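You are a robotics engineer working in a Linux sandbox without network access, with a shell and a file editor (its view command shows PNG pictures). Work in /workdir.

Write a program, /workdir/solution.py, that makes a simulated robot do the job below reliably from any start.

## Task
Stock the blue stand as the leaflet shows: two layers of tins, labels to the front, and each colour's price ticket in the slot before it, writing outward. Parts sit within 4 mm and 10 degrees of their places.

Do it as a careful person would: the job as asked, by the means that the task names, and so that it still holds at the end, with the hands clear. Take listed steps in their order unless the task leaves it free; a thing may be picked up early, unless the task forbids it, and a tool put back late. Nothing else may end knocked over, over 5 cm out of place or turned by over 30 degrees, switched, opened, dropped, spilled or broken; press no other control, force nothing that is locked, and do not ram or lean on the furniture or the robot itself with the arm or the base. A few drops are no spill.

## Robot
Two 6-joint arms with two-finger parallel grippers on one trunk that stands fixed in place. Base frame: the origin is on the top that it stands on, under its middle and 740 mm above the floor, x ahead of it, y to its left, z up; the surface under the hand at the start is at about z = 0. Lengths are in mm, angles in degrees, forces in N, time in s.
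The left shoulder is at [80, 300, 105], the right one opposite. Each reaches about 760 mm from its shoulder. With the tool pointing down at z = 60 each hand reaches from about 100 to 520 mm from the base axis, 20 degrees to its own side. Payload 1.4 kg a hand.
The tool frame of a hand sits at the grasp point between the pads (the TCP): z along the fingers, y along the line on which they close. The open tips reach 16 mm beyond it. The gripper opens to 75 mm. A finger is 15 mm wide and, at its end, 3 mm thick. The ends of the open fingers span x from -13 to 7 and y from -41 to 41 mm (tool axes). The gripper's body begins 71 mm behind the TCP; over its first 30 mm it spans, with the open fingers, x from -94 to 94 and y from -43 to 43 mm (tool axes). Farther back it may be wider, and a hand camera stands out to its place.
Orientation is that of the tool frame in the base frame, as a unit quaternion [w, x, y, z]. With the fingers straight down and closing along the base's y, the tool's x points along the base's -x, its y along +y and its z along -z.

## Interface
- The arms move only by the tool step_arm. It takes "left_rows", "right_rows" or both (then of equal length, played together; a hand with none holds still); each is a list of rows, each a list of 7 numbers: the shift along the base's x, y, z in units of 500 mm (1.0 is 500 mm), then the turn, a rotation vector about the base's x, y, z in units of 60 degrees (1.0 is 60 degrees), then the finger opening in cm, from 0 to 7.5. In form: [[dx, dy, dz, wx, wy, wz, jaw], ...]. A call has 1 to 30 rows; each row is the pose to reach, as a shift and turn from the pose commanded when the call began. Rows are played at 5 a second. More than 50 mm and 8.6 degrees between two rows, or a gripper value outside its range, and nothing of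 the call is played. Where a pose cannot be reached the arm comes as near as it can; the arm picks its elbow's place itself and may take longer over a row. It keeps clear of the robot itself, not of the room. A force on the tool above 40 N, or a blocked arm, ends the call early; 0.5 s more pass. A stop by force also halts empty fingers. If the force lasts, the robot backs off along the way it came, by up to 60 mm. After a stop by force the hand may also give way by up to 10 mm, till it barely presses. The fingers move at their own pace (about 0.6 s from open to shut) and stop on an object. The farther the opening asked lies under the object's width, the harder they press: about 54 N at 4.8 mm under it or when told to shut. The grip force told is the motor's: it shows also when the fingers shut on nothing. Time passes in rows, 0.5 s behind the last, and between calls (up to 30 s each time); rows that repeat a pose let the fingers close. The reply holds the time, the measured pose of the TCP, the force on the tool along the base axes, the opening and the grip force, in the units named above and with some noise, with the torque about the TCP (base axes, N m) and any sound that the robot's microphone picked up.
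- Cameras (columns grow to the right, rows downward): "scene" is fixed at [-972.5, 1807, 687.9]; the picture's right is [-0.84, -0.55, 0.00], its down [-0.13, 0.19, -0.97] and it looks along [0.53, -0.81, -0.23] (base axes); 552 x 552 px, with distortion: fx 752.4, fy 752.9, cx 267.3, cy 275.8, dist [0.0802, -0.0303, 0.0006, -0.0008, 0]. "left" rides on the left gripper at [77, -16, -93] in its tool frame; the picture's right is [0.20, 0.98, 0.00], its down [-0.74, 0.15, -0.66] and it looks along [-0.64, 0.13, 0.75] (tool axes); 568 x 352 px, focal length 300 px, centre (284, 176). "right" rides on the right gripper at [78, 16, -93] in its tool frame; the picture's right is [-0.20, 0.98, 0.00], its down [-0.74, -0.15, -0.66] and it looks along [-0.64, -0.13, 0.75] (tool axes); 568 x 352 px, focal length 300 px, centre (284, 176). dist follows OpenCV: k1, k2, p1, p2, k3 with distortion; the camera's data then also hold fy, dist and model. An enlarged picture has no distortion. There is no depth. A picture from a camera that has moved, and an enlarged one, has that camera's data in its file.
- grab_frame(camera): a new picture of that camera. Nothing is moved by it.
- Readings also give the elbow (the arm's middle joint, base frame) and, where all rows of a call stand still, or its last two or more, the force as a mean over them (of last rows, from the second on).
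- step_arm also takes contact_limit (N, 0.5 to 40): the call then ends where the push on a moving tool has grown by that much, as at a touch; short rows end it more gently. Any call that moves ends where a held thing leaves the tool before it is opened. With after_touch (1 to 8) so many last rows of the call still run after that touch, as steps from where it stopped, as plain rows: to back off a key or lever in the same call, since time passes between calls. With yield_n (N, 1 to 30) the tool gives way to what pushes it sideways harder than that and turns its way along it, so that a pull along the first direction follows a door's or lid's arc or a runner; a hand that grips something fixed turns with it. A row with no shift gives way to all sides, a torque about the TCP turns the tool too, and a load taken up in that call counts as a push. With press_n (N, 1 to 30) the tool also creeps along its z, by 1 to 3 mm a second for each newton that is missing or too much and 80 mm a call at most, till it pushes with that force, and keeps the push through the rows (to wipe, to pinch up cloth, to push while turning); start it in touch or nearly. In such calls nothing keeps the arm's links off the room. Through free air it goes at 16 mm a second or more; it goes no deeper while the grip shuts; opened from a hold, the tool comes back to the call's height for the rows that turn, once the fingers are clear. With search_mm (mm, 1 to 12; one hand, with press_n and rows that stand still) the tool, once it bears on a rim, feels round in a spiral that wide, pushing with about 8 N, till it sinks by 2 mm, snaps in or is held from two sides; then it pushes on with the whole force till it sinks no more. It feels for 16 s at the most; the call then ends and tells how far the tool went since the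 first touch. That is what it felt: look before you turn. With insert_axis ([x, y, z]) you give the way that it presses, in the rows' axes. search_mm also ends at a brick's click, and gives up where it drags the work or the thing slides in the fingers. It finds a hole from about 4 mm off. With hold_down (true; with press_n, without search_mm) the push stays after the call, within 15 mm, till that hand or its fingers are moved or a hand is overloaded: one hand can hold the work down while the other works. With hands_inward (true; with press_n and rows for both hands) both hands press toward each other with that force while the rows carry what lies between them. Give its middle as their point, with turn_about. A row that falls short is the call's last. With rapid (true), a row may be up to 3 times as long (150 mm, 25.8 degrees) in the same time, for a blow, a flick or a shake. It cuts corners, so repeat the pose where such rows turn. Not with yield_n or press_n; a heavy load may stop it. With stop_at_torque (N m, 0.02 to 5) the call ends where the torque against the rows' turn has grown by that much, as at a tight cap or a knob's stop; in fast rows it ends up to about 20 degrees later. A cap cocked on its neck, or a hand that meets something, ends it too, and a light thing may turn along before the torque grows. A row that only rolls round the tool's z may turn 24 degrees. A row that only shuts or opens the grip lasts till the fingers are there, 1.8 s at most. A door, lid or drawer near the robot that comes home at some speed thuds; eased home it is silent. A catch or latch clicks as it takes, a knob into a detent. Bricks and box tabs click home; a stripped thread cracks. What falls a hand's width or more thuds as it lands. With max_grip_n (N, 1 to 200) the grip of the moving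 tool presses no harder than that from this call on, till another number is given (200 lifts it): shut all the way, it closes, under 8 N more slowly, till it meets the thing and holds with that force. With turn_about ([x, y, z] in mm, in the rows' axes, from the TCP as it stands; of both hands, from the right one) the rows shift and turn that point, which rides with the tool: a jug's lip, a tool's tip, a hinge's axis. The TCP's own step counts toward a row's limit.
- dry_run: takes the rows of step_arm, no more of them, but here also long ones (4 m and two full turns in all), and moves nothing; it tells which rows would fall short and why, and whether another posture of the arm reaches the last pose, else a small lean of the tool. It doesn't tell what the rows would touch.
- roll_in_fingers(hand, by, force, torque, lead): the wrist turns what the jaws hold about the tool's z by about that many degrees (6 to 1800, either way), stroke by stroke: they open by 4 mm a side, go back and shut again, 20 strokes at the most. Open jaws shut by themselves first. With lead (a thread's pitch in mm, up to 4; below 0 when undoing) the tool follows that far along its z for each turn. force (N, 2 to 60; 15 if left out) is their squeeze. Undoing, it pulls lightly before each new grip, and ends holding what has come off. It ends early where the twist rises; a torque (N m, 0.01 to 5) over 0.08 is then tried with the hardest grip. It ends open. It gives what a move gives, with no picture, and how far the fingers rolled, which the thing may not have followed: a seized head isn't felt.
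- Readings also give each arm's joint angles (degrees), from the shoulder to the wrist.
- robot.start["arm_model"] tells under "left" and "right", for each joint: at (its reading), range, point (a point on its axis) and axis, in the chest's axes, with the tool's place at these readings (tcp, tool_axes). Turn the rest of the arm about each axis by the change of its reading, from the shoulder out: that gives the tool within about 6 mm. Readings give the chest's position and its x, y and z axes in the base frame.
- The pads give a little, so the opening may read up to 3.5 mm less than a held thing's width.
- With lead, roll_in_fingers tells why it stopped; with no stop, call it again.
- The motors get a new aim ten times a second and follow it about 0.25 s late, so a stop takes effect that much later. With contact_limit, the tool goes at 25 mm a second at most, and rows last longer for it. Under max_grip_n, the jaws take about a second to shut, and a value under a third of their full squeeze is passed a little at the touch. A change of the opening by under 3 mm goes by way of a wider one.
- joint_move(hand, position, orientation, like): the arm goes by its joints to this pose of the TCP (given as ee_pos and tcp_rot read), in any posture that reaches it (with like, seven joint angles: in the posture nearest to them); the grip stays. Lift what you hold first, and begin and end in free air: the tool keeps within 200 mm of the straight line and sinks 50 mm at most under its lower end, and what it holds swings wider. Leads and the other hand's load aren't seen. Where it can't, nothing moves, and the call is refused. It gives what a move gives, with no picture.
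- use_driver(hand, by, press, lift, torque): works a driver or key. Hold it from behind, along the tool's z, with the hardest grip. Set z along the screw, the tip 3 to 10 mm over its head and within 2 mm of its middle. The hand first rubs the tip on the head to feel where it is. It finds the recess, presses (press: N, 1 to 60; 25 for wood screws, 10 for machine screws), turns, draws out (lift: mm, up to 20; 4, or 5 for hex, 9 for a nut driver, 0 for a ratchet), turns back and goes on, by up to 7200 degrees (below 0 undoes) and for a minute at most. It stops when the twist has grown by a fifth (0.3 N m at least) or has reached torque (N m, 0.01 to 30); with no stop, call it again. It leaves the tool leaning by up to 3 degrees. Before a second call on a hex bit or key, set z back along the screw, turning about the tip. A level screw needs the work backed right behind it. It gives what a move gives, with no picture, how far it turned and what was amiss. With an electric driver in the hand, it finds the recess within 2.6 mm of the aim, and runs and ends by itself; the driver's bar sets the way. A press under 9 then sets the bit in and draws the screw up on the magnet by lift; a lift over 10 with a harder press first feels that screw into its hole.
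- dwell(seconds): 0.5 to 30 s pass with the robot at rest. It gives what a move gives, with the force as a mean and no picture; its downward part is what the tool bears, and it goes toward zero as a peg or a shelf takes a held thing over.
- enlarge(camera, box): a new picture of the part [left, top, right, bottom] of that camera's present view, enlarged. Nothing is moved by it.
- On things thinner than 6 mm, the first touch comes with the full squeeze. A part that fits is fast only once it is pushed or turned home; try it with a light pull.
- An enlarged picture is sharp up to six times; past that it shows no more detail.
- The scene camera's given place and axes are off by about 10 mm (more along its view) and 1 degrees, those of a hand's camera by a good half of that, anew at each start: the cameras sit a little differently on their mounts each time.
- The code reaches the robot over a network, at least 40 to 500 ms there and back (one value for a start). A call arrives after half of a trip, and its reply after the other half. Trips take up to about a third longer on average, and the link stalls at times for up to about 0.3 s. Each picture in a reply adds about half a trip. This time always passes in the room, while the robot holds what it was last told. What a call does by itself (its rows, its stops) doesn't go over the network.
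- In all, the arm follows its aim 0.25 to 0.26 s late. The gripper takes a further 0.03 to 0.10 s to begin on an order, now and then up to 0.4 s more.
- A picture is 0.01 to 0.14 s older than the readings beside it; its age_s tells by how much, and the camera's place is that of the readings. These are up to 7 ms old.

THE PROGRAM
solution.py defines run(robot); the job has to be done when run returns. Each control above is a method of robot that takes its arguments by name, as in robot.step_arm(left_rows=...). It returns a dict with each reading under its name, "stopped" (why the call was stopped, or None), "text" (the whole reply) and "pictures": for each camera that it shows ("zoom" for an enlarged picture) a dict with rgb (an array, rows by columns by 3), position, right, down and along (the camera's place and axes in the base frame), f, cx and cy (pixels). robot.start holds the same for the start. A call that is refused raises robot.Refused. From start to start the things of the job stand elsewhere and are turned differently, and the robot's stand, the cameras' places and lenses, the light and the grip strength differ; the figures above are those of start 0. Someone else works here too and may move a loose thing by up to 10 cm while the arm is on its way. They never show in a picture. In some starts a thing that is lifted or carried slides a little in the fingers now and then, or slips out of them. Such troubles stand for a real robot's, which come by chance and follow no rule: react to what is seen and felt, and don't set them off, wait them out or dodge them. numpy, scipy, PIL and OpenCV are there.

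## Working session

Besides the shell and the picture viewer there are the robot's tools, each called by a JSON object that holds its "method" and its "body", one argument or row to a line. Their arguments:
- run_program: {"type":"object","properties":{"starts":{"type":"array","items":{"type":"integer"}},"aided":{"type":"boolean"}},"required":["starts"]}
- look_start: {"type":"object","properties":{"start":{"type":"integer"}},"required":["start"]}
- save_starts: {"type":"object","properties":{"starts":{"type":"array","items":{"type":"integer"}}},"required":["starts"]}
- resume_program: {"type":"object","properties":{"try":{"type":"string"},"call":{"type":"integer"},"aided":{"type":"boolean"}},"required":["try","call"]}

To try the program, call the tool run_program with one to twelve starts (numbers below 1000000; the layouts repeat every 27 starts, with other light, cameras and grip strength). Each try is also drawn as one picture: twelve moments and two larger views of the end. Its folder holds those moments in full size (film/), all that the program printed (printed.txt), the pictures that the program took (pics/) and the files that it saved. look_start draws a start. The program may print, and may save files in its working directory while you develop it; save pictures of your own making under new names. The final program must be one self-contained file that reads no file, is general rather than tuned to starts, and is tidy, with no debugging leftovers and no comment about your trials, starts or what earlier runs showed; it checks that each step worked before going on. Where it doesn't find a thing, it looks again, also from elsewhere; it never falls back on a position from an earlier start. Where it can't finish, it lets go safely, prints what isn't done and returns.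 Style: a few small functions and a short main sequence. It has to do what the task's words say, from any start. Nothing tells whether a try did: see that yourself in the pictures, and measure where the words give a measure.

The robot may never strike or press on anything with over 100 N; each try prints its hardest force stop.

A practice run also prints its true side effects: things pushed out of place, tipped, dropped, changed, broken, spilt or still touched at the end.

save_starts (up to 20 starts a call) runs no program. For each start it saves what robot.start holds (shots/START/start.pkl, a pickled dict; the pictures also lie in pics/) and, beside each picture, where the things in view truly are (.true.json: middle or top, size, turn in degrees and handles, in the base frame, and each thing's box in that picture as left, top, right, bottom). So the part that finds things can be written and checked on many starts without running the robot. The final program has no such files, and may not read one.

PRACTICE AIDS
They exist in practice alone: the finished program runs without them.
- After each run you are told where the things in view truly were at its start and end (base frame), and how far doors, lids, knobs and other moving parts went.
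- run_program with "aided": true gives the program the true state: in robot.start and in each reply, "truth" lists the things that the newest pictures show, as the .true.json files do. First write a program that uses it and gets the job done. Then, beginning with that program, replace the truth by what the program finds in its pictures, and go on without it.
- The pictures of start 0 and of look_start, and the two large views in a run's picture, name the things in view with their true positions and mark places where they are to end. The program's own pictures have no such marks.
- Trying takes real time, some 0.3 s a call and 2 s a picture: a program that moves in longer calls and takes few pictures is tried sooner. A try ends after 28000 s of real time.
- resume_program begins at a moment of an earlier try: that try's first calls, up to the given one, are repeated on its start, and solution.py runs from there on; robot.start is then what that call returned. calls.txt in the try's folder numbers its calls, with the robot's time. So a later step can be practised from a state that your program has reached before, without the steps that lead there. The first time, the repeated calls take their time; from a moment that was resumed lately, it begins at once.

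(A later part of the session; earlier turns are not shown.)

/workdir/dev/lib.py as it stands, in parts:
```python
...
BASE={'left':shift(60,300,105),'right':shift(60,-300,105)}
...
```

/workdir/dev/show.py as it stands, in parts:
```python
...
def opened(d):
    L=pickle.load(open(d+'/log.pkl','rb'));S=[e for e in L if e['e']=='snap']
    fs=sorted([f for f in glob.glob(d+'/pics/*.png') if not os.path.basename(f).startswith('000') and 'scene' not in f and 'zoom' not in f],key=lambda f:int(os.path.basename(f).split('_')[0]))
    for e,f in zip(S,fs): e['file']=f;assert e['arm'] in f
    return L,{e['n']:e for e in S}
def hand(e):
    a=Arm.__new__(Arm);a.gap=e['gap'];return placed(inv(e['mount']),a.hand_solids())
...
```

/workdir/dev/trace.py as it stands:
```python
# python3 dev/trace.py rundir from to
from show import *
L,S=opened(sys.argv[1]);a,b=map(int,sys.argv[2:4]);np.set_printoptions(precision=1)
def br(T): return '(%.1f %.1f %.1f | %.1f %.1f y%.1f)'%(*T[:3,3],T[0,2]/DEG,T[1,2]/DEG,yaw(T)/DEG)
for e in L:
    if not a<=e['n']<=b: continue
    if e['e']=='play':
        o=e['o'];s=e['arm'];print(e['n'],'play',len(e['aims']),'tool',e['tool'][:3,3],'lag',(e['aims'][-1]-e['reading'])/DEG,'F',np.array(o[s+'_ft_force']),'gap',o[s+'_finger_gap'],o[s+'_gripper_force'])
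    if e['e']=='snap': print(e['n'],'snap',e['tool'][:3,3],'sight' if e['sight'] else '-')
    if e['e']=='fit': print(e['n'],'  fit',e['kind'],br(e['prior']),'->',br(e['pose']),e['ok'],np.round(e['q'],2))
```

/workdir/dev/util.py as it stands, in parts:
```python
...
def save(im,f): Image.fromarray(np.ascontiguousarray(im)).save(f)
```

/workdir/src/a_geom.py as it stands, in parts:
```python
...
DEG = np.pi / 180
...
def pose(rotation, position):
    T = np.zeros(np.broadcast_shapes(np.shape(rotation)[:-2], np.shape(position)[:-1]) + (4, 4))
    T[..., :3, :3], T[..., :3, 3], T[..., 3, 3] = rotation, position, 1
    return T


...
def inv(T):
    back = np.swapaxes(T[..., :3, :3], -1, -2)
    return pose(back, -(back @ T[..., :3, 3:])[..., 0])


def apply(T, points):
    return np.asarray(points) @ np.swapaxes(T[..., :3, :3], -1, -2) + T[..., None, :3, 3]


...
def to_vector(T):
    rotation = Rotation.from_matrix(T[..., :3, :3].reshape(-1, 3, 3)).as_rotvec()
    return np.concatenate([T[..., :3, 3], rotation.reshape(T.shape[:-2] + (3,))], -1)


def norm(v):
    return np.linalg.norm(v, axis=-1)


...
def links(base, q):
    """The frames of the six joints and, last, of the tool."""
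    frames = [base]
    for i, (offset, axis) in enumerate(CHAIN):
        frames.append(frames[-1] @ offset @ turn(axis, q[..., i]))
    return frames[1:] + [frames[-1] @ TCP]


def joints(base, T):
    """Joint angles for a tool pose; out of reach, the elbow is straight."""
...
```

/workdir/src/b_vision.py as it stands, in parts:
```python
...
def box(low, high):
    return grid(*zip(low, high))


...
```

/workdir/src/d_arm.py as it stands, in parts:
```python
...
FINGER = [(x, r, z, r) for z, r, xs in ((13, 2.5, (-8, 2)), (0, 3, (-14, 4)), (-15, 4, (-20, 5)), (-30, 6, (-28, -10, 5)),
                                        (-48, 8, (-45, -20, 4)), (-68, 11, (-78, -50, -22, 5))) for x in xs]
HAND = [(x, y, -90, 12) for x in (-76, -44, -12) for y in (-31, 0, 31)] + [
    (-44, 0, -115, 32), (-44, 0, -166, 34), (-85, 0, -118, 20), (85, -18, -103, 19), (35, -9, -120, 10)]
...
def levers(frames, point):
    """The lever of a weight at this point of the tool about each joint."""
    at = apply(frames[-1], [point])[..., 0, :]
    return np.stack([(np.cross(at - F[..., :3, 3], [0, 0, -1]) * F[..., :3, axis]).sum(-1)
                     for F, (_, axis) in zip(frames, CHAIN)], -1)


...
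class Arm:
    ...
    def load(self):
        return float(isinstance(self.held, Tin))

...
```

View /tmp/a.png

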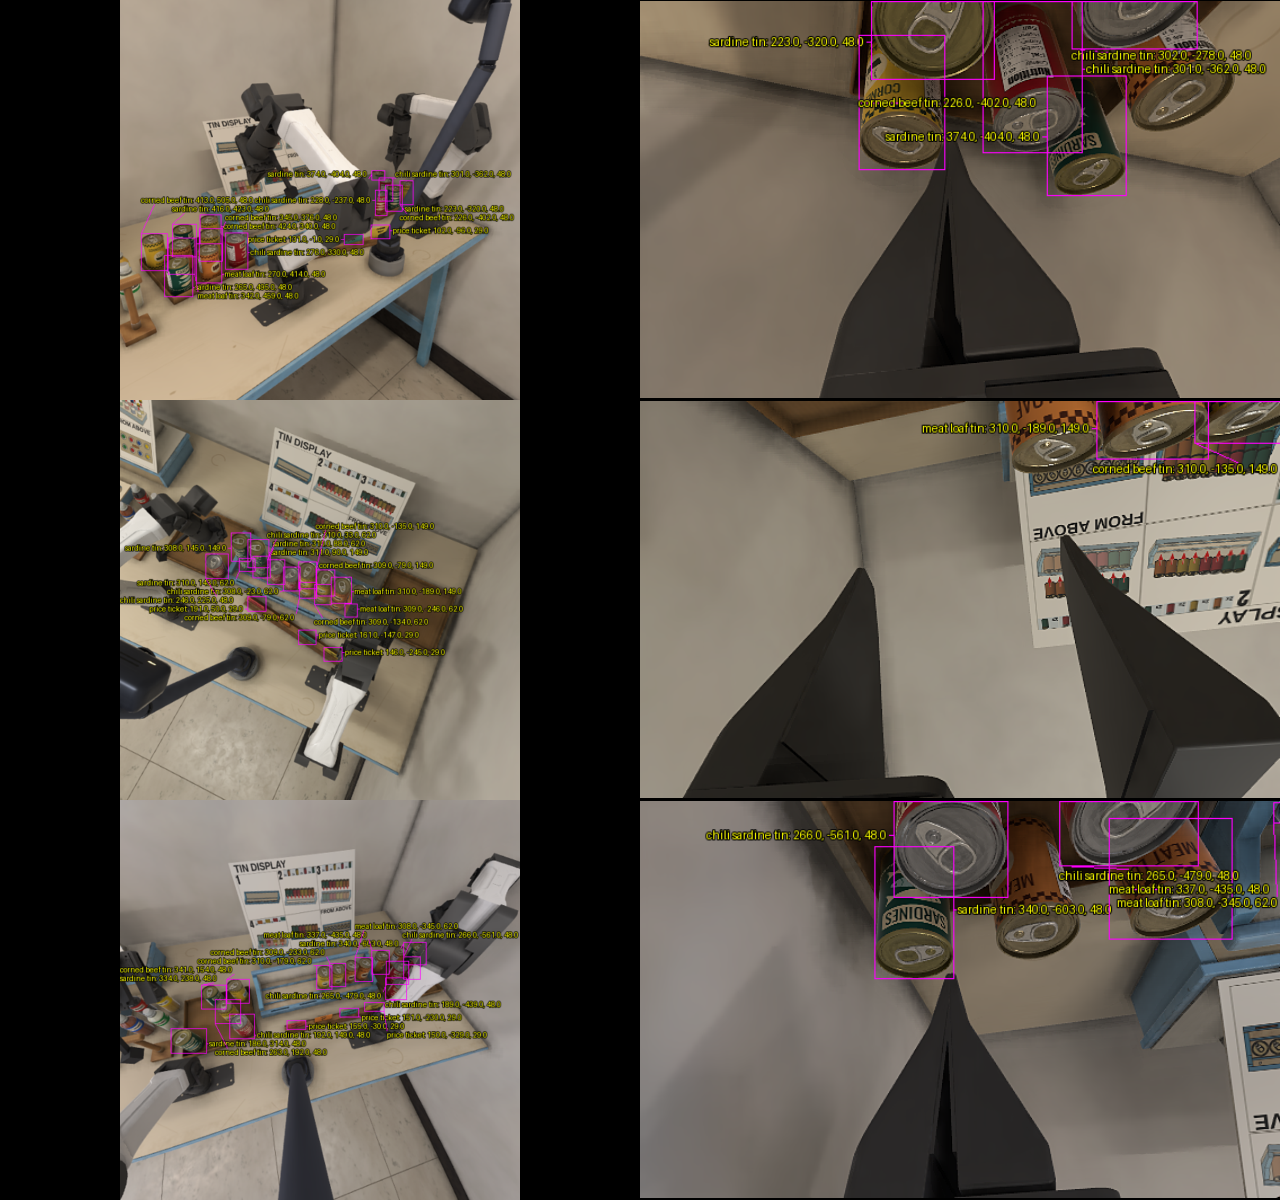

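```bash
cd /workdir; export OMP_NUM_THREADS=1; for s in 2 10 13; do echo "== $s"; grep -v '^ *File\|^    \|Traceback\|survey\|  hold' runs/014_start$s/say.txt | tail -16 | cut -c1-120; done
```

```text
== 2
1211 592 take l Tin red (-81.8 287.3 44.7 y42.5 t0.1) tilt 28 True gap 52.5
1234 609    left at (-1.4 85.7 147.4 y-0.1 t0.2) [129.    0.8] not home 
1255 619 take r Tin red (-1.4 85.7 147.4 y-0.1 t0.2) tilt 20 True gap 52.4
1272 633    left at (0.3 81.4 148.2 y-0.1 t0.3) [80.   0.6] OK 
1288 639 take l Tin green (71.1 360.9 43.3 y56.9 t0.3) tilt 20 True gap 52.6
1308 653    left at (-1.4 194.1 146.9 y2.1 t0.1) [112.    0.7] OK 
1325 660 STOP stopped in row 3 (right hand): the force on the tool passed its limit at 40 N (the readings are from after
1340 667 STOP stopped in row 3 (right hand): the force on the tool passed its limit at 40 N (the readings are from after
1354 674 STOP stopped in row 3 (right hand): the force on the tool passed its limit at 42 N (the readings are from after
1364 679 STOP stopped in row 7 (right hand): the force on the tool passed its limit at 40 N (the readings are from after
1395 694 STOP stopped in row 3 (right hand): the force on the tool passed its limit at 40 N (the readings are from after
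1410 702 STOP stopped in row 3 (right hand): the force on the tool passed its limit at 41 N (the readings are from after
1427 710 STOP stopped in row 3 (right hand): the force on the tool passed its limit at 40 N (the readings are from after
<run_path>.Trouble: gave up

1459 727 cpu 111
== 10
 399 178    left at (1.3 27.3 59.1 y-116.2 t0.1) [102.    0.6] not home 
 418 187 take r Tin orange (1.3 27.3 59.1 y-116.2 t0.1) tilt 20 True gap 52.7
 438 200    left at (2.3 -138.2 59.1 y2.0 t0.3) [61.   0.5] OK 
 452 205 take r Tin green (-131.2 -361.0 45.2 y-40.5 t0.2) tilt 20 True gap 52.8
 473 219    left at (-0.9 196.3 59.9 y-1.4 t0.4) [126.    0.7] OK 
 496 228 take l Tin yellow (-1.9 325.1 46.7 y-4.7 t0.4) tilt 20 True gap 52.5
 519 245    left at (-1.7 -76.7 59.7 y-0.6 t0.2) [112.    0.7] not home 
 537 252 take r Tin yellow (-1.7 -76.7 59.7 y-0.6 t0.2) tilt 20 True gap 52.7
 554 264    left at (1.5 -80.3 58.7 y0.9 t0.4) [68.   0.5] not home 
 568 272 take r Tin yellow (1.5 -80.3 58.7 y0.9 t0.4) tilt 20 True gap 52.8
 585 285    left at (0.5 -82.5 59.6 y1.4 t0.4) [65.   0.5] OK 
 615 297 STOP stopped in row 9 (right hand): the force on the tool passed its limit at 43 N (the readings are from after
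 615 297 run(Spy(robot))
<run_path>.Trouble: stopped in row 9 (right hand): the force on the tool passed its limit at 43 N (the readings are from

 615 297 cpu 57
== 13
 278 115    left at (-0.4 -194.0 59.3 y1.0 t0.2) [124.    0.8] OK 
 295 122 take l Tin orange (-75.7 366.4 45.6 y12.6 t0.3) tilt 20 True gap 52.2
 322 141    left at (1.0 80.0 58.6 y69.9 t0.2) [120.    0.6] not home 
 341 150 take r Tin orange (1.0 80.0 58.6 y69.9 t0.2) tilt 20 True gap 52.7
 359 162    left at (0.5 -139.2 60.7 y0.0 t0.6) [147.    0.7] OK 
 382 170 take l Tin yellow (-3.1 322.0 45.8 y-8.8 t0.6) tilt 28 True gap 52.7
 407 188 STOP stopped in row 2 (left hand): the force on the tool passed its limit at 40 N (the readings are from after 
 438 201 STOP stopped in row 9 (right hand): the force on the tool passed its limit at 43 N (the readings are from after
 468 215 take r Tin yellow (-81.4 -456.1 45.8 y-16.1 t0.4) tilt 28 False gap 74.5
 498 228 take r Tin yellow (-82.1 -456.6 45.6 y-16.1 t0.3) tilt 28 False gap 74.4
 524 240 take r Tin yellow (-82.2 -456.4 45.8 y-16.1 t0.3) tilt 28 False gap 75.0
 549 251 STOP stopped in row 8 (right hand): the force on the tool passed its limit at 40 N (the readings are from after
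 549 251 da>
<run_path>.Trouble: stopped in row 8 (right hand): the force on the tool passed its limit at 40 N (the readings are from

 549 251 cpu 70
```

```bash
cd /workdir; export OMP_NUM_THREADS=1; python3 dev/trace.py runs/014_start2 655 668 | cut -c1-150; echo; python3 dev/trace.py runs/014_start10 288 297| cut -c1-150; echo; python3 dev/trace.py runs/014_start13 176 203| cut -c1-150;  python3 - <<'E'
from PIL import Image
import numpy as np
ims=[np.array(Image.open(f'/workdir/runs/014_start{s}/film.png').convert('RGB'))[600:] for s in (2,10,13)]
Image.fromarray(np.vstack(ims)).save('/tmp/a.png')
E
```

```text
655 play 15 tool [  24.1 -431.5  121.6] lag [ 0.   0.3 -0.4 -0.3  0.8  0.2] F [-0.7  0.6 -0.1] gap 74.7 0.0
656 snap [  24.5 -431.   121.4] -
656   fit 0 (46.4 -460.6 47.8 | 0.0 0.0 y-22.2) -> (46.1 -459.5 45.7 | -0.1 0.2 y-21.2) True [130.    0.7]
657 play 9 tool [  47.4 -451.2   91.5] lag [-1.1  3.6  1.2 -3.2 -0.4 -0.7] F [-1.   3.2  6. ] gap 74.3 0.1
658 play 8 tool [  49.5 -452.2   79.5] lag [-1.5  2.   0.5 -1.7 -1.2 -0.7] F [-5.5 19.6 13.2] gap 73.9 0.2
659 play 5 tool [  48.8 -452.4   73.9] lag [-1.4  1.3  0.4 -1.5 -1.2 -0.6] F [-9.3 30.2 15.8] gap 73.7 0.0
660 play 4 tool [  44.9 -449.2   80.6] lag [-1.6  2.3  0.9 -3.6 -1.9 -1.2] F [0.9 0.  1.5] gap 74.8 0.3
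661 play 7 tool [  45.9 -445.9  126.3] lag [ 0.  -1.4 -1.4  0.9  1.   0.1] F [-1.1  2.9 -2.6] gap 74.5 0.0
662 play 14 tool [  28.5 -439.   131.1] lag [0.1 0.4 0.5 1.8 0.6 0.7] F [ 1.6 -0.2  1.1] gap 74.7 0.0
663 snap [  29.  -438.9  130.9] -
663   fit 0 (46.1 -459.5 47.8 | 0.0 0.0 y-21.2) -> (45.8 -459.4 45.4 | -0.1 0.1 y-21.0) True [119.    0.7]
664 play 9 tool [  48.1 -451.7   88.3] lag [-1.4  3.3  0.8 -2.4 -1.1 -0.6] F [-3.7 13.5  8. ] gap 74.3 0.0
665 play 7 tool [  47.4 -451.8   81.7] lag [-1.3  2.4  0.6 -2.2 -1.1 -0.3] F [-7.1 22.5 13.2] gap 73.8 0.1
666 play 6 tool [  46.7 -452.2   76.7] lag [-1.2  1.6  0.7 -2.3 -1.  -0.3] F [-7.6 29.1 15.8] gap 73.5 0.0
667 play 4 tool [  42.9 -448.7   82.7] lag [-1.4  2.6  1.2 -4.4 -1.7 -0.7] F [-0.1  3.6  1.9] gap 74.9 0.0
668 play 7 tool [  43.9 -445.7  127.2] lag [ 0.1 -1.2 -1.9  1.5  1.  -0.1] F [-0.6  2.  -2.3] gap 74.7 0.2

288 snap [  10.  -433.1  125.7] -
288   fit 0 (10.9 -454.5 47.8 | 0.0 0.0 y-29.7) -> (11.8 -457.4 46.1 | -0.3 0.2 y-25.6) True [140.    0.8]
288   fit 1 (-55.6 -405.4 47.8 | 0.0 0.0 y59.0) -> (-59.0 -409.0 46.4 | 0.1 0.2 y63.1) True [113.    0.8]
289 play 8 tool [  10.1 -445.1   75. ] lag [-1.3  1.5  0.4 -3.   0.4 -1.5] F [1.9 7.6 5.4] gap 74.9 0.0
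290 play 5 tool [   9.6 -445.6   74.3] lag [-1.3  1.4  0.4 -3.   0.6 -1.5] F [-0.4 15.1  7.8] gap 74.7 0.2
291 play 5 tool [   9.4 -446.    73.9] lag [-1.2  1.2  0.6 -3.2  0.5 -1.5] F [ 0.5 19.7 12.5] gap 74.7 0.0
292 play 5 tool [   9.6 -446.6   71.3] lag [-1.1  0.8  0.5 -2.9  0.5 -1.8] F [-0.9 26.3 13.6] gap 74.7 0.0
293 play 4 tool [   9.9 -447.1   71.1] lag [-1.1  0.7  0.5 -2.7  0.5 -1.7] F [-2.3 33.2 16.8] gap 74.6 0.0
294 play 7 tool [   4.6 -434.9   92.9] lag [ 1.8 -2.3 -6.1  4.   6.   3.3] F [-5.1 16.6 -7.5] gap 74.7 0.0
295 play 15 tool [  60.7 -463.9  169.9] lag [-0.5  2.4  0.8 17.4  1.6  8.2] F [ 8.4 23.7  8.3] gap 73.0 0.0
296 snap [  60.5 -463.5  169.8] -
296   fit 0 (11.8 -457.4 47.8 | 0.0 0.0 y-25.6) -> (13.3 -458.9 46.7 | 0.2 -0.0 y-22.4) True [26.   0.5]
297 play 16 tool [  62.3 -457.9  171.4] lag [-4.7  8.   9.4  0.5  0.1  3. ] F [-1.6  3.6 -0.1] gap 74.8 0.1

176 play 3 tool [-21.5 -76.5  94.1] lag [ 0.2  0.   0.2 -0.   0.3  0.1] F [-6.   9.  -5.9] gap 52.7 56.1
177 play 2 tool [-19.4 -76.4  89.6] lag [-0.   0.1  0.3 -0.1 -0.3 -0. ] F [ 0.7 -1.6  0. ] gap 52.7 56.0
178 snap [-19.3 -77.4  92.1] sight
178   fit 2 (-20.1 -74.6 72.4 | -0.0 0.4 y-0.2) -> (-20.3 -75.1 71.8 | 0.1 0.2 y-0.1) True [171.    0.8]
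179 play 6 tool [ -0.2 -85.9  85.7] lag [ 0.3  0.6 -1.3  1.   0.3  0.1] F [-3.5  5.6 -4.4] gap 52.7 56.1
180 play 2 tool [  1.3 -85.9  92. ] lag [ 0.1 -0.5  2.1 -1.2 -0.2 -0.1] F [-5.9  9.6 -5.2] gap 52.7 56.3
181 play 2 tool [  0.2 -86.1  83.1] lag [ 0.  -0.1 -1.2  0.8 -0.2 -0.1] F [  9.5 -14.1   2.5] gap 52.7 55.5
182 play 3 tool [  0.1 -86.   90.6] lag [ 0.2  0.9 -0.9  0.7  0.4  0.2] F [ 5.7 -8.9  1.1] gap 52.7 55.6
183 play 2 tool [  1.6 -84.8  88.7] lag [ 0.   0.1  0.4 -0.2  0.4  0.1] F [-4.1  4.3 -3.5] gap 52.7 55.8
184 play 5 tool [  0.7 -85.5  81.6] lag [-0.1 -0.7  1.4 -1.2  0.2 -0.1] F [ 1.9 -4.1  0.1] gap 52.7 56.1
185 play 1 tool [  1.9 -88.8  86.7] lag [-0.1  0.2  0.2  0.4  0.2 -0. ] F [ 3.  -3.1  1.6] gap 74.3 0.0
186 play 7 tool [ 13.9 -76.2 140.1] lag [ 0.1 -1.5  2.8  2.9 -0.3  0.2] F [-6.8 10.1 -5.6] gap 74.3 0.1
187 snap [ 17.6 -76.6 136.1] -
187   fit 2 (0.0 -83.2 61.8 | 0.0 0.0 y0.0) -> (0.0 -83.2 61.8 | 0.0 0.0 y0.0) False [53.   0.3]
188 play 26 tool [ 13.4 -70.3 115.9] lag [  -4.1  -31.1   45.3  -37.6  -32.6 -104.8] F [ 5.3 -8.3  3.7] gap 74.3 0.0
189 play 7 tool [ 11.8 -68.5 183.7] lag [ 0.1  0.2  1.  -1.1  0.2 -0.2] F [-4.4  6.9 -3.2] gap 74.3 0.0
190 play 23 tool [-86.2 394.2 259.8] lag [-2.5 -0.3 -1.2  0.3 -2.6 -1.6] F [ 0.1 -1.6  0.3] gap 74.3 0.2
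191 play 18 tool [ -92.1 -433.1  124.4] lag [ 0.  -0.2  0.5 -0.6  0.   0.1] F [ 3.3 -1.8  2.9] gap 74.6 0.1
192 snap [ -91.7 -433.5  124.7] -
192   fit 2 (-84.2 -458.3 47.8 | 0.0 0.0 y-16.0) -> (-83.2 -456.6 45.4 | -0.1 -0.3 y-16.1) True [125.    0.8]
193 play 8 tool [ -86.6 -447.9   72.7] lag [-1.   1.6  0.5 -3.2 -1.1 -1. ] F [0.3 7.8 5.2] gap 74.5 0.0
194 play 4 tool [ -86.6 -448.4   71.8] lag [-0.8  1.6  0.3 -2.9 -1.  -1. ] F [-1.2 16.4  9.8] gap 74.1 0.0
195 play 4 tool [ -86.6 -448.8   69.8] lag [-0.7  1.2  0.2 -2.6 -0.9 -1. ] F [-0.6 23.8 12.3] gap 74.0 0.0
196 play 4 tool [ -85.7 -449.4   68.6] lag [-0.7  0.8  0.3 -2.4 -0.9 -1.4] F [-1.6 30.1 15.8] gap 74.0 0.1
197 play 4 tool [ -85.4 -449.9   68.4] lag [-0.8  0.7  0.4 -2.4 -1.1 -1.7] F [-0.8 32.  17.1] gap 74.0 0.1
198 play 7 tool [ -83.4 -437.6   94.7] lag [ 1.8 -2.8 -4.5  2.6  6.4  1.6] F [-2.5 13.5 -5.1] gap 74.5 0.1
199 play 6 tool [ -71.7 -453.3  130.4] lag [-0.  -1.6  0.7  6.5  1.5  3.7] F [5.8 5.  0. ] gap 74.3 0.1
200 snap [ -70.8 -453.8  130.6] -
200   fit 2 (-83.2 -456.6 47.8 | 0.0 0.0 y-16.1) -> (-83.3 -458.3 46.5 | 0.0 0.2 y-16.5) True [92.   0.7]
201 play 9 tool [ -74.4 -456.5  121.2] lag [-3.8  6.   5.4 -5.6 -4.2 -0.7] F [-0.4  3.1 -1. ] gap 74.8 0.0
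202 play 7 tool [ -72.8 -458.   176.4] lag [ 0.4 -0.2 -0.8  1.2  0.8  0. ] F [-0.9  2.1 -1.6] gap 74.8 0.0
203 play 4 tool [ -89.5 -437.8  127.8] lag [ 0.3 -0.3  0.5  0.6 -0.6  0.7] F [ 1.  -0.6  0.9] gap 74.8 0.0
```

View /tmp/a.png

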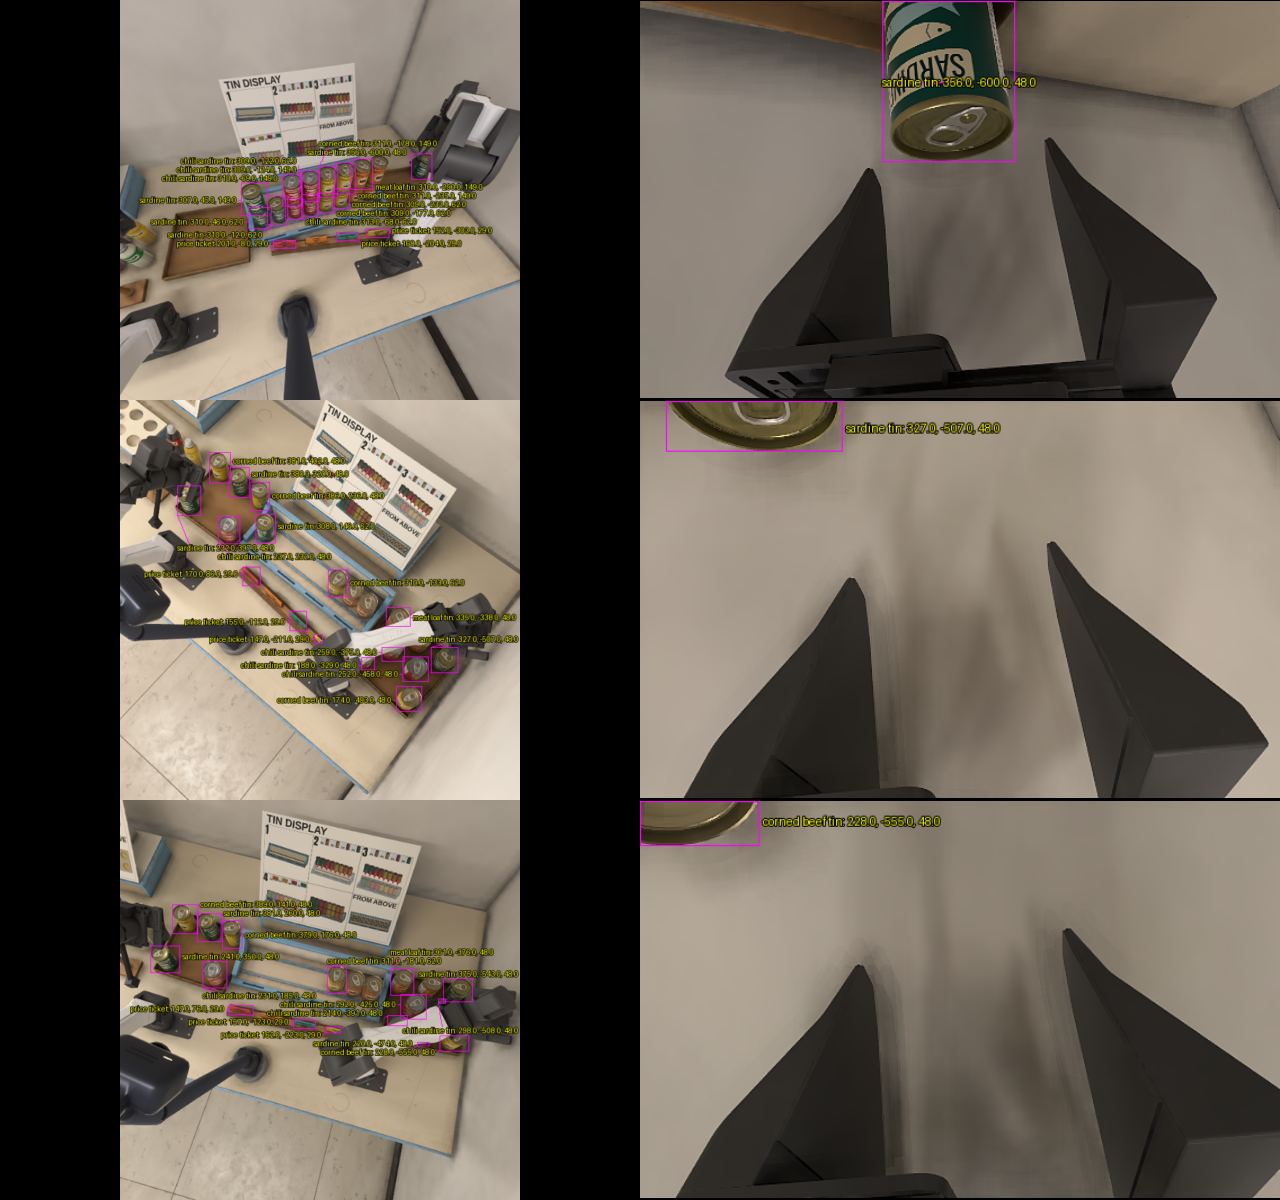

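```bash
cd /workdir; export OMP_NUM_THREADS=1; cat > /tmp/q.py <<'E'
import sys;sys.path.insert(0,'/workdir/dev')
from show import *
np.set_printoptions(precision=1)
for s,ns in ((2,(657,658,659,665,666)),(10,(289,291,293,294,295)),(13,(193,195,197,198,199))):
    L,S=opened('runs/014_start%d'%s)
    for e in L:
        if e['e']=='play' and e['n'] in ns:
            T=e['tool'];hand=np.array(HAND)*[1,-1,1,1];c=apply(T,hand[:,:3]);y=c[:,1]-hand[:,3];k=y.argmin()
            corners=apply(T,box((-94,-43,-101),(94,43,-71)))
            print(s,e['n'],'wall dir in tool',-T[1,:3].round(2),'min y %.1f'%y[k],hand[k],'box',corners[:,1].min().round(1),'F',e['o']['right_ft_force'],'tq',e['o']['right_wrist_torque'],e['reading']/DEG)
L,S=opened('runs/014_start13')
for e in L:
    if e['e']=='play' and 176<=e['n']<=188: print(e['n'],e['reading']/DEG,e['aims'][-1]/DEG,e['o']['left_joint angles'],e['o']['text'][:0])
e=[e for e in L if e['e']=='play' and e['n']==188][0];print(e['before'][0]/DEG,e['before'][1]/DEG,e['aims'][:3]/DEG,e['o']['text'][:900])
print([e for e in L if e['e']=='play' and e['n']==186][0]['o']['text'][:600])
E
python3 /tmp/q.py
```

```text
2 657 wall dir in tool [-0.6 -0.6  0.5] min y -487.3 [-76 -31 -90  12] box -502.9 F [-1.0, 3.2, 6.0] tq [-0.47, 0.0, -0.15] [-45.4   8.5  93.4  38.    3.3   3.1]
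2 658 wall dir in tool [-0.6 -0.6  0.5] min y -488.5 [-76 -31 -90  12] box -504.1 F [-5.5, 19.6, 13.2] tq [-2.69, -0.11, -0.88] [-45.1  10.1  94.1  36.4   4.    3.2]
2 659 wall dir in tool [-0.6 -0.6  0.5] min y -489.6 [-76 -31 -90  12] box -505.2 F [-9.3, 30.2, 15.8] tq [-3.98, -0.64, -1.24] [-45.1  10.8  94.2  36.3   4.    3. ]
2 665 wall dir in tool [-0.6 -0.6  0.5] min y -488.2 [-76 -31 -90  12] box -503.8 F [-7.1, 22.5, 13.2] tq [-2.94, -0.23, -0.92] [-45.3   9.7  94.   37.    3.7   2.5]
2 666 wall dir in tool [-0.6 -0.6  0.5] min y -489.9 [-76 -31 -90  12] box -505.4 F [-7.6, 29.1, 15.8] tq [-3.8, -0.29, -1.18] [-45.4  10.5  93.9  37.2   3.6   2.5]
10 289 wall dir in tool [-0.9 -0.1  0.3] min y -506.8 [ -85    0 -118   20] box -513.9 F [1.9, 7.6, 5.4] tq [-0.86, 0.47, -0.32] [-35.2   8.7  91.8  67.7  15.   54.4]
10 291 wall dir in tool [-0.9 -0.1  0.3] min y -507.7 [ -85    0 -118   20] box -514.7 F [0.5, 19.7, 12.5] tq [-2.66, 0.7, -0.92] [-35.3   9.   91.6  68.   15.3  54.4]
10 293 wall dir in tool [-0.9 -0.1  0.3] min y -509.0 [ -85    0 -118   20] box -515.7 F [-2.3, 33.2, 16.8] tq [-4.15, 0.89, -1.63] [-35.4   9.5  91.7  67.5  15.3  54.6]
10 294 wall dir in tool [-1.  -0.1  0.2] min y -513.6 [ -85    0 -118   20] box -516.8 F [-5.1, 16.6, -7.5] tq [0.19, 0.21, -0.41] [-37.   10.6  85.1  77.4   9.3  51.6]
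10 295 wall dir in tool [-0.7 -0.4  0.6] min y -489.2 [-76 -31 -90  12] box -505.8 F [8.4, 23.7, 8.3] tq [-2.92, 0.74, -1.24] [-30.1  -3.9  92.2  51.2  18.6  38.8]
13 193 wall dir in tool [-0.9 -0.2  0.4] min y -493.1 [-76 -31 -90  12] box -507.9 F [0.3, 7.8, 5.2] tq [-0.88, 0.21, -0.35] [-53.8  -7.1 109.7  52.2  10.9  18. ]
13 195 wall dir in tool [-0.9 -0.2  0.4] min y -494.4 [-76 -31 -90  12] box -509.2 F [-0.6, 23.8, 12.3] tq [-3.25, 0.5, -1.0] [-54.   -6.7 110.   51.5  10.6  18. ]
13 197 wall dir in tool [-0.9 -0.2  0.4] min y -495.5 [-76 -31 -90  12] box -510.2 F [-0.8, 32.0, 17.1] tq [-4.34, 0.67, -1.45] [-54.   -6.2 109.8  51.3  10.8  18.7]
13 198 wall dir in tool [-0.9 -0.2  0.3] min y -497.4 [-76 -31 -90  12] box -511.0 F [-2.5, 13.5, -5.1] tq [-0.52, -0.26, -0.53] [-55.5  -5.2 101.7  63.    4.7  17.4]
13 199 wall dir in tool [-0.8 -0.3  0.5] min y -489.9 [-76 -31 -90  12] box -505.7 F [5.8, 5.0, 0.0] tq [-0.34, 0.24, -0.1] [-52.3 -11.4 102.   57.4   9.8  15.9]
176 [-62.1  44.4  35.   72.5  20.8  30.8] [-62.   44.4  35.1  72.5  21.1  31. ] [62.1, 44.6, 0.0, 48.4, 59.0, 69.2, -31.0] 
177 [-61.9  44.9  35.2  72.1  20.7  30.7] [-62.   44.9  35.4  72.   20.5  30.7] [61.9, 44.8, 0.0, 48.9, 58.4, 69.2, -30.7] 
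179 [-60.3  52.7  22.3  77.7  21.4  32.3] [-60.   53.3  21.   78.7  21.7  32.5] [60.3, 52.7, 0.0, 36.2, 63.9, 68.5, -32.3] 
180 [-60.1  53.7  19.   79.9  21.6  32.4] [-60.   53.3  21.   78.7  21.4  32.3] [60.1, 53.6, 0.0, 33.1, 65.9, 68.5, -32.4] 
181 [-60.3  52.9  22.6  77.4  21.3  32.3] [-60.3  52.8  21.4  78.2  21.1  32.2] [60.3, 53.0, 0.0, 36.2, 63.7, 68.7, -32.4] 
182 [-60.3  52.4  21.9  78.   21.3  32.3] [-60.   53.3  21.   78.7  21.7  32.5] [60.3, 52.6, 0.0, 35.2, 64.6, 68.6, -32.4] 
183 [-60.1  53.2  20.7  78.9  21.4  32.4] [-60.   53.3  21.   78.7  21.7  32.5] [60.1, 53.1, 0.0, 34.6, 65.1, 68.6, -32.4] 
184 [-60.2  52.5  23.7  76.7  21.4  32.3] [-60.3  51.8  25.1  75.5  21.6  32.2] [60.2, 52.4, 0.0, 37.5, 62.9, 68.6, -32.3] 
185 [-60.2  51.5  24.9  75.1  21.4  32.2] [-60.3  51.8  25.1  75.5  21.6  32.2] [60.2, 51.5, 0.0, 38.9, 61.2, 68.6, -32.2] 
186 [-58.1  54.5   7.2  88.   22.7  34.2] [-58.   53.   10.   90.9  22.4  34.5] [58.1, 54.4, 0.0, 21.1, 74.1, 67.4, -34.2] 
188 [-58.   55.2  10.5  87.9  22.6  34.1] [-62.1  24.1  55.8  50.3 -10.  -70.6] [58.0, 55.2, 0.0, 24.3, 74.1, 67.4, -34.1] 
[-57.9  58.4   0.   91.8  22.9  34.4] [-58.   54.6   7.1  88.3  22.9  34.4] [[-57.7  58.    0.2  91.2  22.4  33.9]
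 [-57.5  57.5   0.4  90.2  22.   33. ]
 [-57.2  56.7   0.7  88.7  21.3  31.5]] t: 407.3
left_ee_pos: [310.8, -179.2, 130.7]
left_tcp_rot: [0.179, 0.718, 0.63, -0.233]
left_ft_force: [5.3, -8.3, 3.7]
left_wrist_torque: [0.03, 0.01, 0.02]
left_finger_gap: 74.3
left_gripper_force: 0.0
left_joint angles: [58.0, 55.2, 0.0, 24.3, 74.1, 67.4, -34.1]
left_elbow: [185.0, 99.9, 255.5]
right_ee_pos: [212.5, -300.7, 272.5]
right_tcp_rot: [0.39, -0.015, 0.921, 0.0]
right_ft_force: [-0.1, 0.7, -0.6]
right_wrist_torque: [0.01, 0.02, 0.0]
right_finger_gap: 74.6
right_gripper_force: 0.0
right_joint angles: [-1.5, -45.0, 0.0, 103.4, 75.7, 88.2, -2.7]
right_elbow: [-105.8, -298.3, 289.9]
left joints allow a turn about the tool's z of: [80.0, 0.0]
chest position: [0.2, 0.0, 105.0]
chest axes: [[1.0, 0.0, 0.0], [0.0, 1.0, 0.0], [0.0, 0.0, 1.0]]
stops so far: 1, the hardest at 40 N
stopped in row 2 (left hand): the force on the tool passed its limit at 40 N (the readings are from after 
t: 405.7
left_ee_pos: [313.2, -184.7, 155.3]
left_tcp_rot: [0.212, 0.718, 0.618, -0.239]
left_ft_force: [-6.8, 10.1, -5.6]
left_wrist_torque: [-0.48, -0.28, 0.0]
left_finger_gap: 74.3
left_gripper_force: 0.1
left_joint angles: [58.1, 54.4, 0.0, 21.1, 74.1, 67.4, -34.2]
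left_elbow: [182.1, 103.2, 259.4]
right_ee_pos: [212.5, -300.6, 272.6]
right_tcp_rot: [0.39, -0.015, 0.921, 0.0]
right_ft_force: [0.6, 1.3, -0.1]
right_wrist_torque: [-0.05, -0.01, -0.03]
right_finger_gap: 74.6
right_gripper_force: 0.1
right_joint angles: [-1.5, -45.0, 0.0, 103.4, 75.7, 88.1, -2.7]
right_elbow: [-106.8, -298.0, 
```

```bash
cd /workdir; export OMP_NUM_THREADS=1; cat > dev/chain.py <<'E'
from show import *
def chain(d):
    L=pickle.load(open(d+'/log.pkl','rb'));C={};out=[]
    for e in L:
        if e['e']!='play': continue
        s=e['arm'];N=BASE[s];A=links(N,e['before'][1])[-1];T=links(N,e['aims'])[-1];c=C.get(s,A)
        cs=pose(T[:,:3,:3]@A[:3,:3].T@c[:3,:3],c[:3,3]+T[:,:3,3]-A[:3,3]);q=joints(N,np.concatenate([c[None],cs]))
        stop=e['o']['stopped'];C[s]=links(N,e['reading'])[-1] if stop else cs[-1]
        out.append(dict(e,q=q,stop=stop,off=to_vector(cs[-1]@inv(pose(T[-1,:3,:3],cs[-1,:3,3])))[3:],dpos=cs[-1,:3,3]-T[-1,:3,3]))
    return out
if __name__=='__main__':
    P=chain(sys.argv[1]);a,b=map(int,sys.argv[2:4]);np.set_printoptions(precision=2)
    for e in P:
        if a<=e['n']<=b: print(e['n'],e['arm'][0],int(e['load']),len(e['aims']),'mv',((e['q'][-1]-e['q'][max(-3,-len(e['q']))])/DEG),'lag',(e['q'][-1]-e['reading'])/DEG,'dpos',e['dpos'].round(1))
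E
python3 dev/chain.py runs/014_start0 88 135 | cut -c1-150
cat > /tmp/q.py <<'E'
import sys;sys.path.insert(0,'/workdir/dev')
from show import *
np.set_printoptions(precision=1)
for s,ns in ((2,(659,666)),(10,(293,295)),(13,(197,))):
    L,S=opened('runs/014_start%d'%s)
    for e in L:
        if e['e']=='play' and e['n'] in ns:
            T=e['tool'];F=np.array(e['o']['right_ft_force']);tq=np.array(e['o']['right_wrist_torque'])*1000
            r=np.cross(F,tq)/(F@F);pts=[T[:3,3]+r+F*(y-T[1,3]-r[1])/F[1] for y in (-505,-526)]
            f=np.array(FINGER)+[0,37.5,0,0];f=np.vstack([f,f*[1,-1,1,1]]);y=apply(T,f[:,:3])[:,1]-f[:,3]
            print(s,e['n'],apply(inv(T),pts).tolist().__repr__()[:0],apply(inv(T),pts).ravel(),'finger',y.min().round(1),f[y.argmin()])
E
python3 /tmp/q.py
```

```text
88 l 1 2 mv [-0.03  0.12 -0.11  0.09  0.66 -0.06] lag [-0.06 -0.17 -0.47 -0.12  0.03 -0.31] dpos [ 1.7 -2.1  4.4]
89 l 1 2 mv [ 0.32 -0.03  0.35 -0.54 -0.72 -0.03] lag [ 0.15 -0.32 -0.03 -0.68 -0.25 -0.04] dpos [ 2.3 -1.8  4.3]
90 l 1 5 mv [-0.01  0.02  0.61 -0.68  0.08  0.07] lag [ 0.01 -0.04 -0.13 -0.48  0.04  0.02] dpos [ 2.1 -2.   4.4]
91 l 0 1 mv [-0.  0. -0.  0. -0.  0.] lag [ 0.06 -0.1   0.01 -0.58  0.05  0.06] dpos [ 2.1 -2.   4.4]
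92 l 0 7 mv [-0.97 -1.41 -0.19  1.82 -0.27 -0.96] lag [-0.29 -0.44 -0.21  0.26 -0.46 -0.04] dpos [ 2.1 -2.   4.4]
94 l 0 14 mv [ 3.73 -4.22  1.26  0.81  1.01  3.05] lag [ 0.37 -0.17  0.14  0.28  0.43  0.36] dpos [ 0.4 -0.6  2.3]
95 r 0 1 mv [0. 0. 0. 0. 0. 0.] lag [-0.37  0.15 -0.1  -0.11 -0.27 -0.18] dpos [ 0.9 -1.4  0. ]
96 r 0 16 mv [ 1.87  2.16 -0.89 -0.25  0.46  1.46] lag [ 0.28  0.74 -0.52  0.17  0.18  0.16] dpos [ 0.9 -1.4  0. ]
98 r 0 8 mv [-0.05  0.12  2.07 -2.19 -0.1  -0.06] lag [-0.06  0.29  0.34 -0.26 -0.25 -0.15] dpos [-0.7  0.3 -1.5]
99 r 0 2 mv [-0.28 -0.79  0.41 -0.28 -0.44 -0.32] lag [-0.19 -0.46  0.45 -0.5  -0.56 -0.48] dpos [-0.7 -0.5 -1.4]
100 r 0 2 mv [-0.01 -0.24  0.1  -0.24 -0.03 -0.1 ] lag [-0.2  -0.42  0.15 -0.33 -0.48 -0.22] dpos [-0.3 -0.1 -0.1]
101 r 0 2 mv [-0.01 -0.04 -0.42  0.49  0.65  0.38] lag [-0.15 -0.43 -0.08 -0.01 -0.09  0.04] dpos [0.  0.2 0.6]
102 r 0 2 mv [ 0.28 -0.02  0.03 -0.51 -0.72  0.02] lag [ 0.   -0.41  0.13 -0.48 -0.31 -0.12] dpos [-0.2  0.6  0.8]
103 r 0 1 mv [ 0.  0. -0.  0.  0.  0.] lag [-0.   -0.3  -0.04 -0.34 -0.4  -0.1 ] dpos [ 0.4 -0.2  0.4]
104 r 1 10 mv [ 0.04  0.78 -4.12  3.34  0.13  0.05] lag [ 0.1   0.15 -1.34  0.46 -0.06  0.11] dpos [ 0.4 -0.2  0.4]
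105 r 1 11 mv [-4.33 -4.13  4.32 -0.77 -1.31 -3.93] lag [-0.21 -0.73  0.24 -1.11 -0.41 -0.02] dpos [0.7 2.4 6. ]
107 r 1 10 mv [-0.03  0.04  2.35 -2.32 -0.16 -0.04] lag [ 0.18 -0.21 -0.25 -0.68  0.04  0.14] dpos [2.5 1.1 2.2]
109 r 1 6 mv [-0.88  1.17 -0.67 -0.5  -0.21 -0.88] lag [ 0.03  0.07 -0.86 -0.66 -0.15 -0.36] dpos [3.5 1.4 2.6]
110 r 1 2 mv [ 0.32 -0.5  -0.32  0.51  0.85 -0.27] lag [-0.04 -0.23 -0.81 -0.19  0.25 -0.34] dpos [4.8 1.1 4.2]
111 r 1 2 mv [-0.4   0.57 -0.02  0.05 -0.67 -0.01] lag [-0.36 -0.25 -0.58 -0.25 -0.35 -0.39] dpos [4.8 0.6 3.9]
112 r 1 2 mv [-0.08 -0.81  0.44 -0.49 -0.02 -0.05] lag [-0.11 -0.61 -0.24 -0.76 -0.23 -0.37] dpos [4.5 0.2 4.7]
113 r 1 2 mv [ 0.34  0.5   0.06 -0.01  0.67 -0.03] lag [-0.08 -0.03 -0.51 -0.46  0.06 -0.19] dpos [4.3 0.3 4.4]
114 r 1 5 mv [-0.05  0.12  0.51 -0.57 -0.09  0.07] lag [-0.29  0.02 -0.06 -0.8  -0.54 -0.15] dpos [4.1 0.5 4.6]
115 r 0 1 mv [0. 0. 0. 0. 0. 0.] lag [-0.17  0.02 -0.29 -0.68 -0.52 -0.27] dpos [4.1 0.5 4.6]
116 r 0 7 mv [ 0.05 -1.91 -0.57  2.5   0.06  0.06] lag [-0.06 -0.22 -0.32  0.35 -0.2  -0.11] dpos [4.1 0.5 4.6]
118 r 0 7 mv [-2.34 -5.43 -2.33  2.9  -0.03 -0.21] lag [-0.41  0.01 -0.27  0.46  0.28  0.19] dpos [0.8 0.2 1.6]
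119 l 0 13 mv [3.1  1.06 1.88 0.39 2.7  6.56] lag [0.36 0.27 0.16 0.28 0.43 0.68] dpos [ 0.2 -0.1  0.5]
121 l 0 9 mv [-0.    0.16  2.15 -2.29 -0.14  0.  ] lag [ 0.12  0.32  0.01 -0.17 -0.03  0.14] dpos [0.2 0.3 0.3]
122 l 0 1 mv [ 0.  0.  0. -0.  0.  0.] lag [ 0.08  0.33  0.01 -0.01  0.06  0.41] dpos [0.2 0.3 0.4]
123 l 1 9 mv [-0.01  0.73 -3.47  2.72  0.16 -0.02] lag [-0.03 -0.13 -0.53 -0.05  0.7  -0.11] dpos [0.2 0.3 0.4]
124 l 1 24 mv [-1.27  1.   -1.14 -0.23 -0.51 -1.02] lag [ 0.05 -0.77 -0.03 -1.33 -0.16 -0.17] dpos [ 1.8 -1.   2.7]
126 l 1 9 mv [ 0.01 -0.33  2.99 -2.66  0.12  0.02] lag [ 0.05 -1.18 -0.1  -1.42 -0.16 -0.05] dpos [ 1.6 -1.8  8.8]
127 l 1 3 mv [ 0.06  0.18 -0.65 -0.02 -0.   -0.01] lag [ 0.15 -0.85  0.22 -1.73 -0.11 -0.04] dpos [ 3.2 -4.3 12.5]
128 l 1 2 mv [-0.3  -0.53  0.75 -0.41 -0.25 -0.11] lag [ 0.   -1.17  0.   -1.4  -0.31 -0.12] dpos [ 2.6 -4.  10.6]
130 l 1 6 mv [ 0.49  1.42 -2.2   0.79  0.32  0.36] lag [ 0.27  0.2  -1.53 -0.38  0.52  0.34] dpos [ 3.  -4.2 11.6]
131 l 1 2 mv [ 0.02  0.87 -1.35  0.65  0.07  0.12] lag [-0.01 -0.43 -0.28 -1.21 -0.15  0.04] dpos [ 4.1 -6.1 10.7]
132 l 1 2 mv [-0.42 -0.92  1.38 -1.1  -1.14 -0.36] lag [-0.07 -1.12 -0.14 -1.26 -0.22 -0.03] dpos [ 3.4 -5.   9.3]
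133 l 1 2 mv [ 0.31 -0.2  -0.39  0.69  1.    0.31] lag [-0.1  -1.03 -1.02 -0.57  0.04  0.07] dpos [ 2.6 -4.7 11. ]
134 l 1 2 mv [-0.41  0.02 -0.5   0.22 -0.81 -0.33] lag [-0.15 -0.86 -1.09 -0.59 -0.25 -0.13] dpos [ 2.1 -5.9 13.7]
135 l 1 5 mv [ 0.04 -0.02  0.67 -0.65  0.08 -0.02] lag [ 0.16 -0.59 -0.24 -1.5   0.27 -0.03] dpos [ 2.3 -5.9 13.4]
2 659  [-82.3 -52.8 -69.  -92.2 -61.  -48. ] finger -511.1 [-78.  -48.5 -68.   11. ]
2 666  [-78.2 -55.6 -68.1 -87.4 -64.7 -47.3] finger -511.4 [-78.  -48.5 -68.   11. ]
10 293  [-82.2 -53.8 -72.  -98.6 -53.8 -55.1] finger -513.0 [-78.  -48.5 -68.   11. ]
10 295  [-86.4 -52.8 -69.7 -94.9 -68.9 -54.9] finger -509.4 [-78.  -48.5 -68.   11. ]
13 197  [ -86.8  -55.7  -74.9 -100.1  -59.8  -55.6] finger -509.8 [-78.  -48.5 -68.   11. ]
```

```bash
cd /workdir; export OMP_NUM_THREADS=1; cat > /tmp/q.py <<'E'
import sys;sys.path.insert(0,'/workdir/dev')
from chain import *
np.set_printoptions(precision=2)
D=[];X=[]
for s in (0,2,4,6,9,10,13):
    d='runs/014_start%d'%s;P=chain(d);L,S=opened(d)
    for i,e in enumerate(P):
        if e['stop'] or e['reading'][2]<25*DEG: continue
        n=S.get(e['n']+1)
        if n is not None and n['arm']==e['arm']: D.append((e['load'],len(e['aims']),*(n['reading']-e['reading'])/DEG,*(e['q'][-1]-e['q'][max(-3,-len(e['q']))])/DEG,*(links(BASE['left'],n['reading'])[-1]-links(BASE['left'],e['reading'])[-1])[:3,3]))
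        X.append(dict(s=s,arm=e['arm'],load=e['load'],rows=len(e['aims']),c0=e['q'][0],c1=e['q'][-1],q=e['q'],r0=e['before'][0],r1=e['reading'],F=e['o'][e['arm']+'_ft_force'],n=e['n']))
pickle.dump(X,open('/tmp/X.pkl','wb'))
D=np.array(D)
for load in (0,1):
  for lo,hi in ((1,4),(5,31)):
    m=(D[:,0]==load)&(D[:,1]>=lo)&(D[:,1]<=hi)
    if m.sum()>5: print(load,lo,m.sum(),'creep sd',D[m,2:8].std(0),'toward',(D[m,2:8]*np.sign(D[m,8:14])).mean(0),'mean',D[m,2:8].mean(0),'xyz',D[m,14:].std(0))
# lag regression
for load in (0,1):
  for name,sel in (('long',lambda x:x['rows']>4),('short',lambda x:1<x['rows']<=4)):
    Y=[x for x in X if x['load']==load and sel(x) and norm(np.array(x['F']))<9];print('load',load,name,len(Y))
    lag=np.array([x['c1']-x['r1'] for x in Y])/DEG;mv=np.array([x['c1']-x['q'][max(-3,-len(x['q']))] for x in Y])/DEG;lev=np.array([levers(links(BASE['left'],x['r1']),(0,0,20)) for x in Y])/1000;lev2=np.array([levers(links(BASE['left'],x['r1']),(-44,0,-110)) for x in Y])/1000
    for j in range(6):
        m=abs(mv[:,j])>.3;A=np.c_[np.sign(mv[m,j]),lev[m,j],np.ones(m.sum()),np.clip(mv[m,j],-5,5)];c=np.linalg.lstsq(A,lag[m,j],rcond=None)[0];print('  ',j,m.sum(),c,'res %.2f'%(lag[m,j]-A@c).std(),'lev %.3f+-%.3f'%(lev[m,j].mean(),lev[m,j].std()))
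E
python3 /tmp/q.py
```

```text
0 5 532 creep sd [0.23 0.21 0.27 0.18 0.15 0.23] toward [-0.01  0.01  0.03 -0.   -0.02  0.07] mean [ 0.01  0.02 -0.02 -0.02  0.01 -0.  ] xyz [0.72 0.81 0.42]
1 1 111 creep sd [0.12 0.18 0.25 0.16 0.1  0.13] toward [-0.   -0.01 -0.03 -0.02  0.   -0.  ] mean [ 0.02 -0.02  0.04 -0.03  0.02 -0.  ] xyz [0.7  0.68 0.24]
1 5 139 creep sd [0.12 0.18 0.24 0.15 0.1  0.13] toward [-0.01 -0.03 -0.04  0.   -0.   -0.01] mean [ 0.02 -0.01  0.05 -0.04  0.   -0.  ] xyz [0.71 0.73 0.29]
load 0 long 885
   0 596 [0.11 0.   0.02 0.01] res 0.41 lev 0.000+-0.000
   1 658 [ 0.27 -0.43  0.13  0.  ] res 0.29 lev 0.270+-0.094
   2 669 [ 0.19 -0.49  0.05  0.04] res 0.32 lev 0.308+-0.049
   3 579 [0.2  0.11 0.04 0.07] res 0.51 lev 0.076+-0.062
   4 533 [ 0.16 -0.1   0.04  0.07] res 0.41 lev 0.001+-0.060
   5 676 [ 0.21 -0.42  0.04 -0.  ] res 0.33 lev -0.000+-0.015
load 0 short 250
   0 102 [-0.16  0.   -0.01  0.78] res 0.25 lev 0.000+-0.000
   1 134 [ 0.33  0.78 -0.24 -0.04] res 0.34 lev 0.313+-0.085
   2 115 [ 0.19 -2.4   0.65  0.07] res 0.27 lev 0.280+-0.030
   3 133 [ 0.11  5.26 -0.21  0.25] res 0.43 lev 0.034+-0.032
   4 184 [0.08 0.83 0.03 0.24] res 0.21 lev 0.005+-0.024
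   5 125 [-0.12  1.66  0.04  0.68] res 0.18 lev -0.000+-0.001
load 1 long 525
   0 282 [ 0.17  0.    0.06 -0.  ] res 0.15 lev 0.000+-0.000
   1 375 [ 0.33 -1.1  -0.04 -0.02] res 0.20 lev 0.295+-0.077
   2 478 [ 0.24 -0.71 -0.2   0.03] res 0.27 lev 0.282+-0.027
   3 392 [ 0.24 -7.8  -0.01  0.03] res 0.31 lev 0.035+-0.029
   4 173 [ 0.26 -7.92  0.05 -0.  ] res 0.18 lev 0.006+-0.025
   5 285 [  0.21 -11.87   0.03   0.  ] res 0.19 lev -0.001+-0.003
load 1 short 547
   0 215 [ 0.1  -0.    0.03  0.03] res 0.14 lev 0.000+-0.000
   1 254 [ 0.22 -1.38  0.02  0.08] res 0.19 lev 0.317+-0.081
   2 315 [ 0.14  0.18 -0.43  0.14] res 0.29 lev 0.285+-0.033
   3 364 [ 0.12 -7.62 -0.03  0.18] res 0.27 lev 0.035+-0.031
   4 366 [ 0.17 -6.05  0.02  0.05] res 0.18 lev 0.004+-0.021
   5 263 [ 0.12 -7.82  0.03  0.03] res 0.17 lev -0.000+-0.002
```

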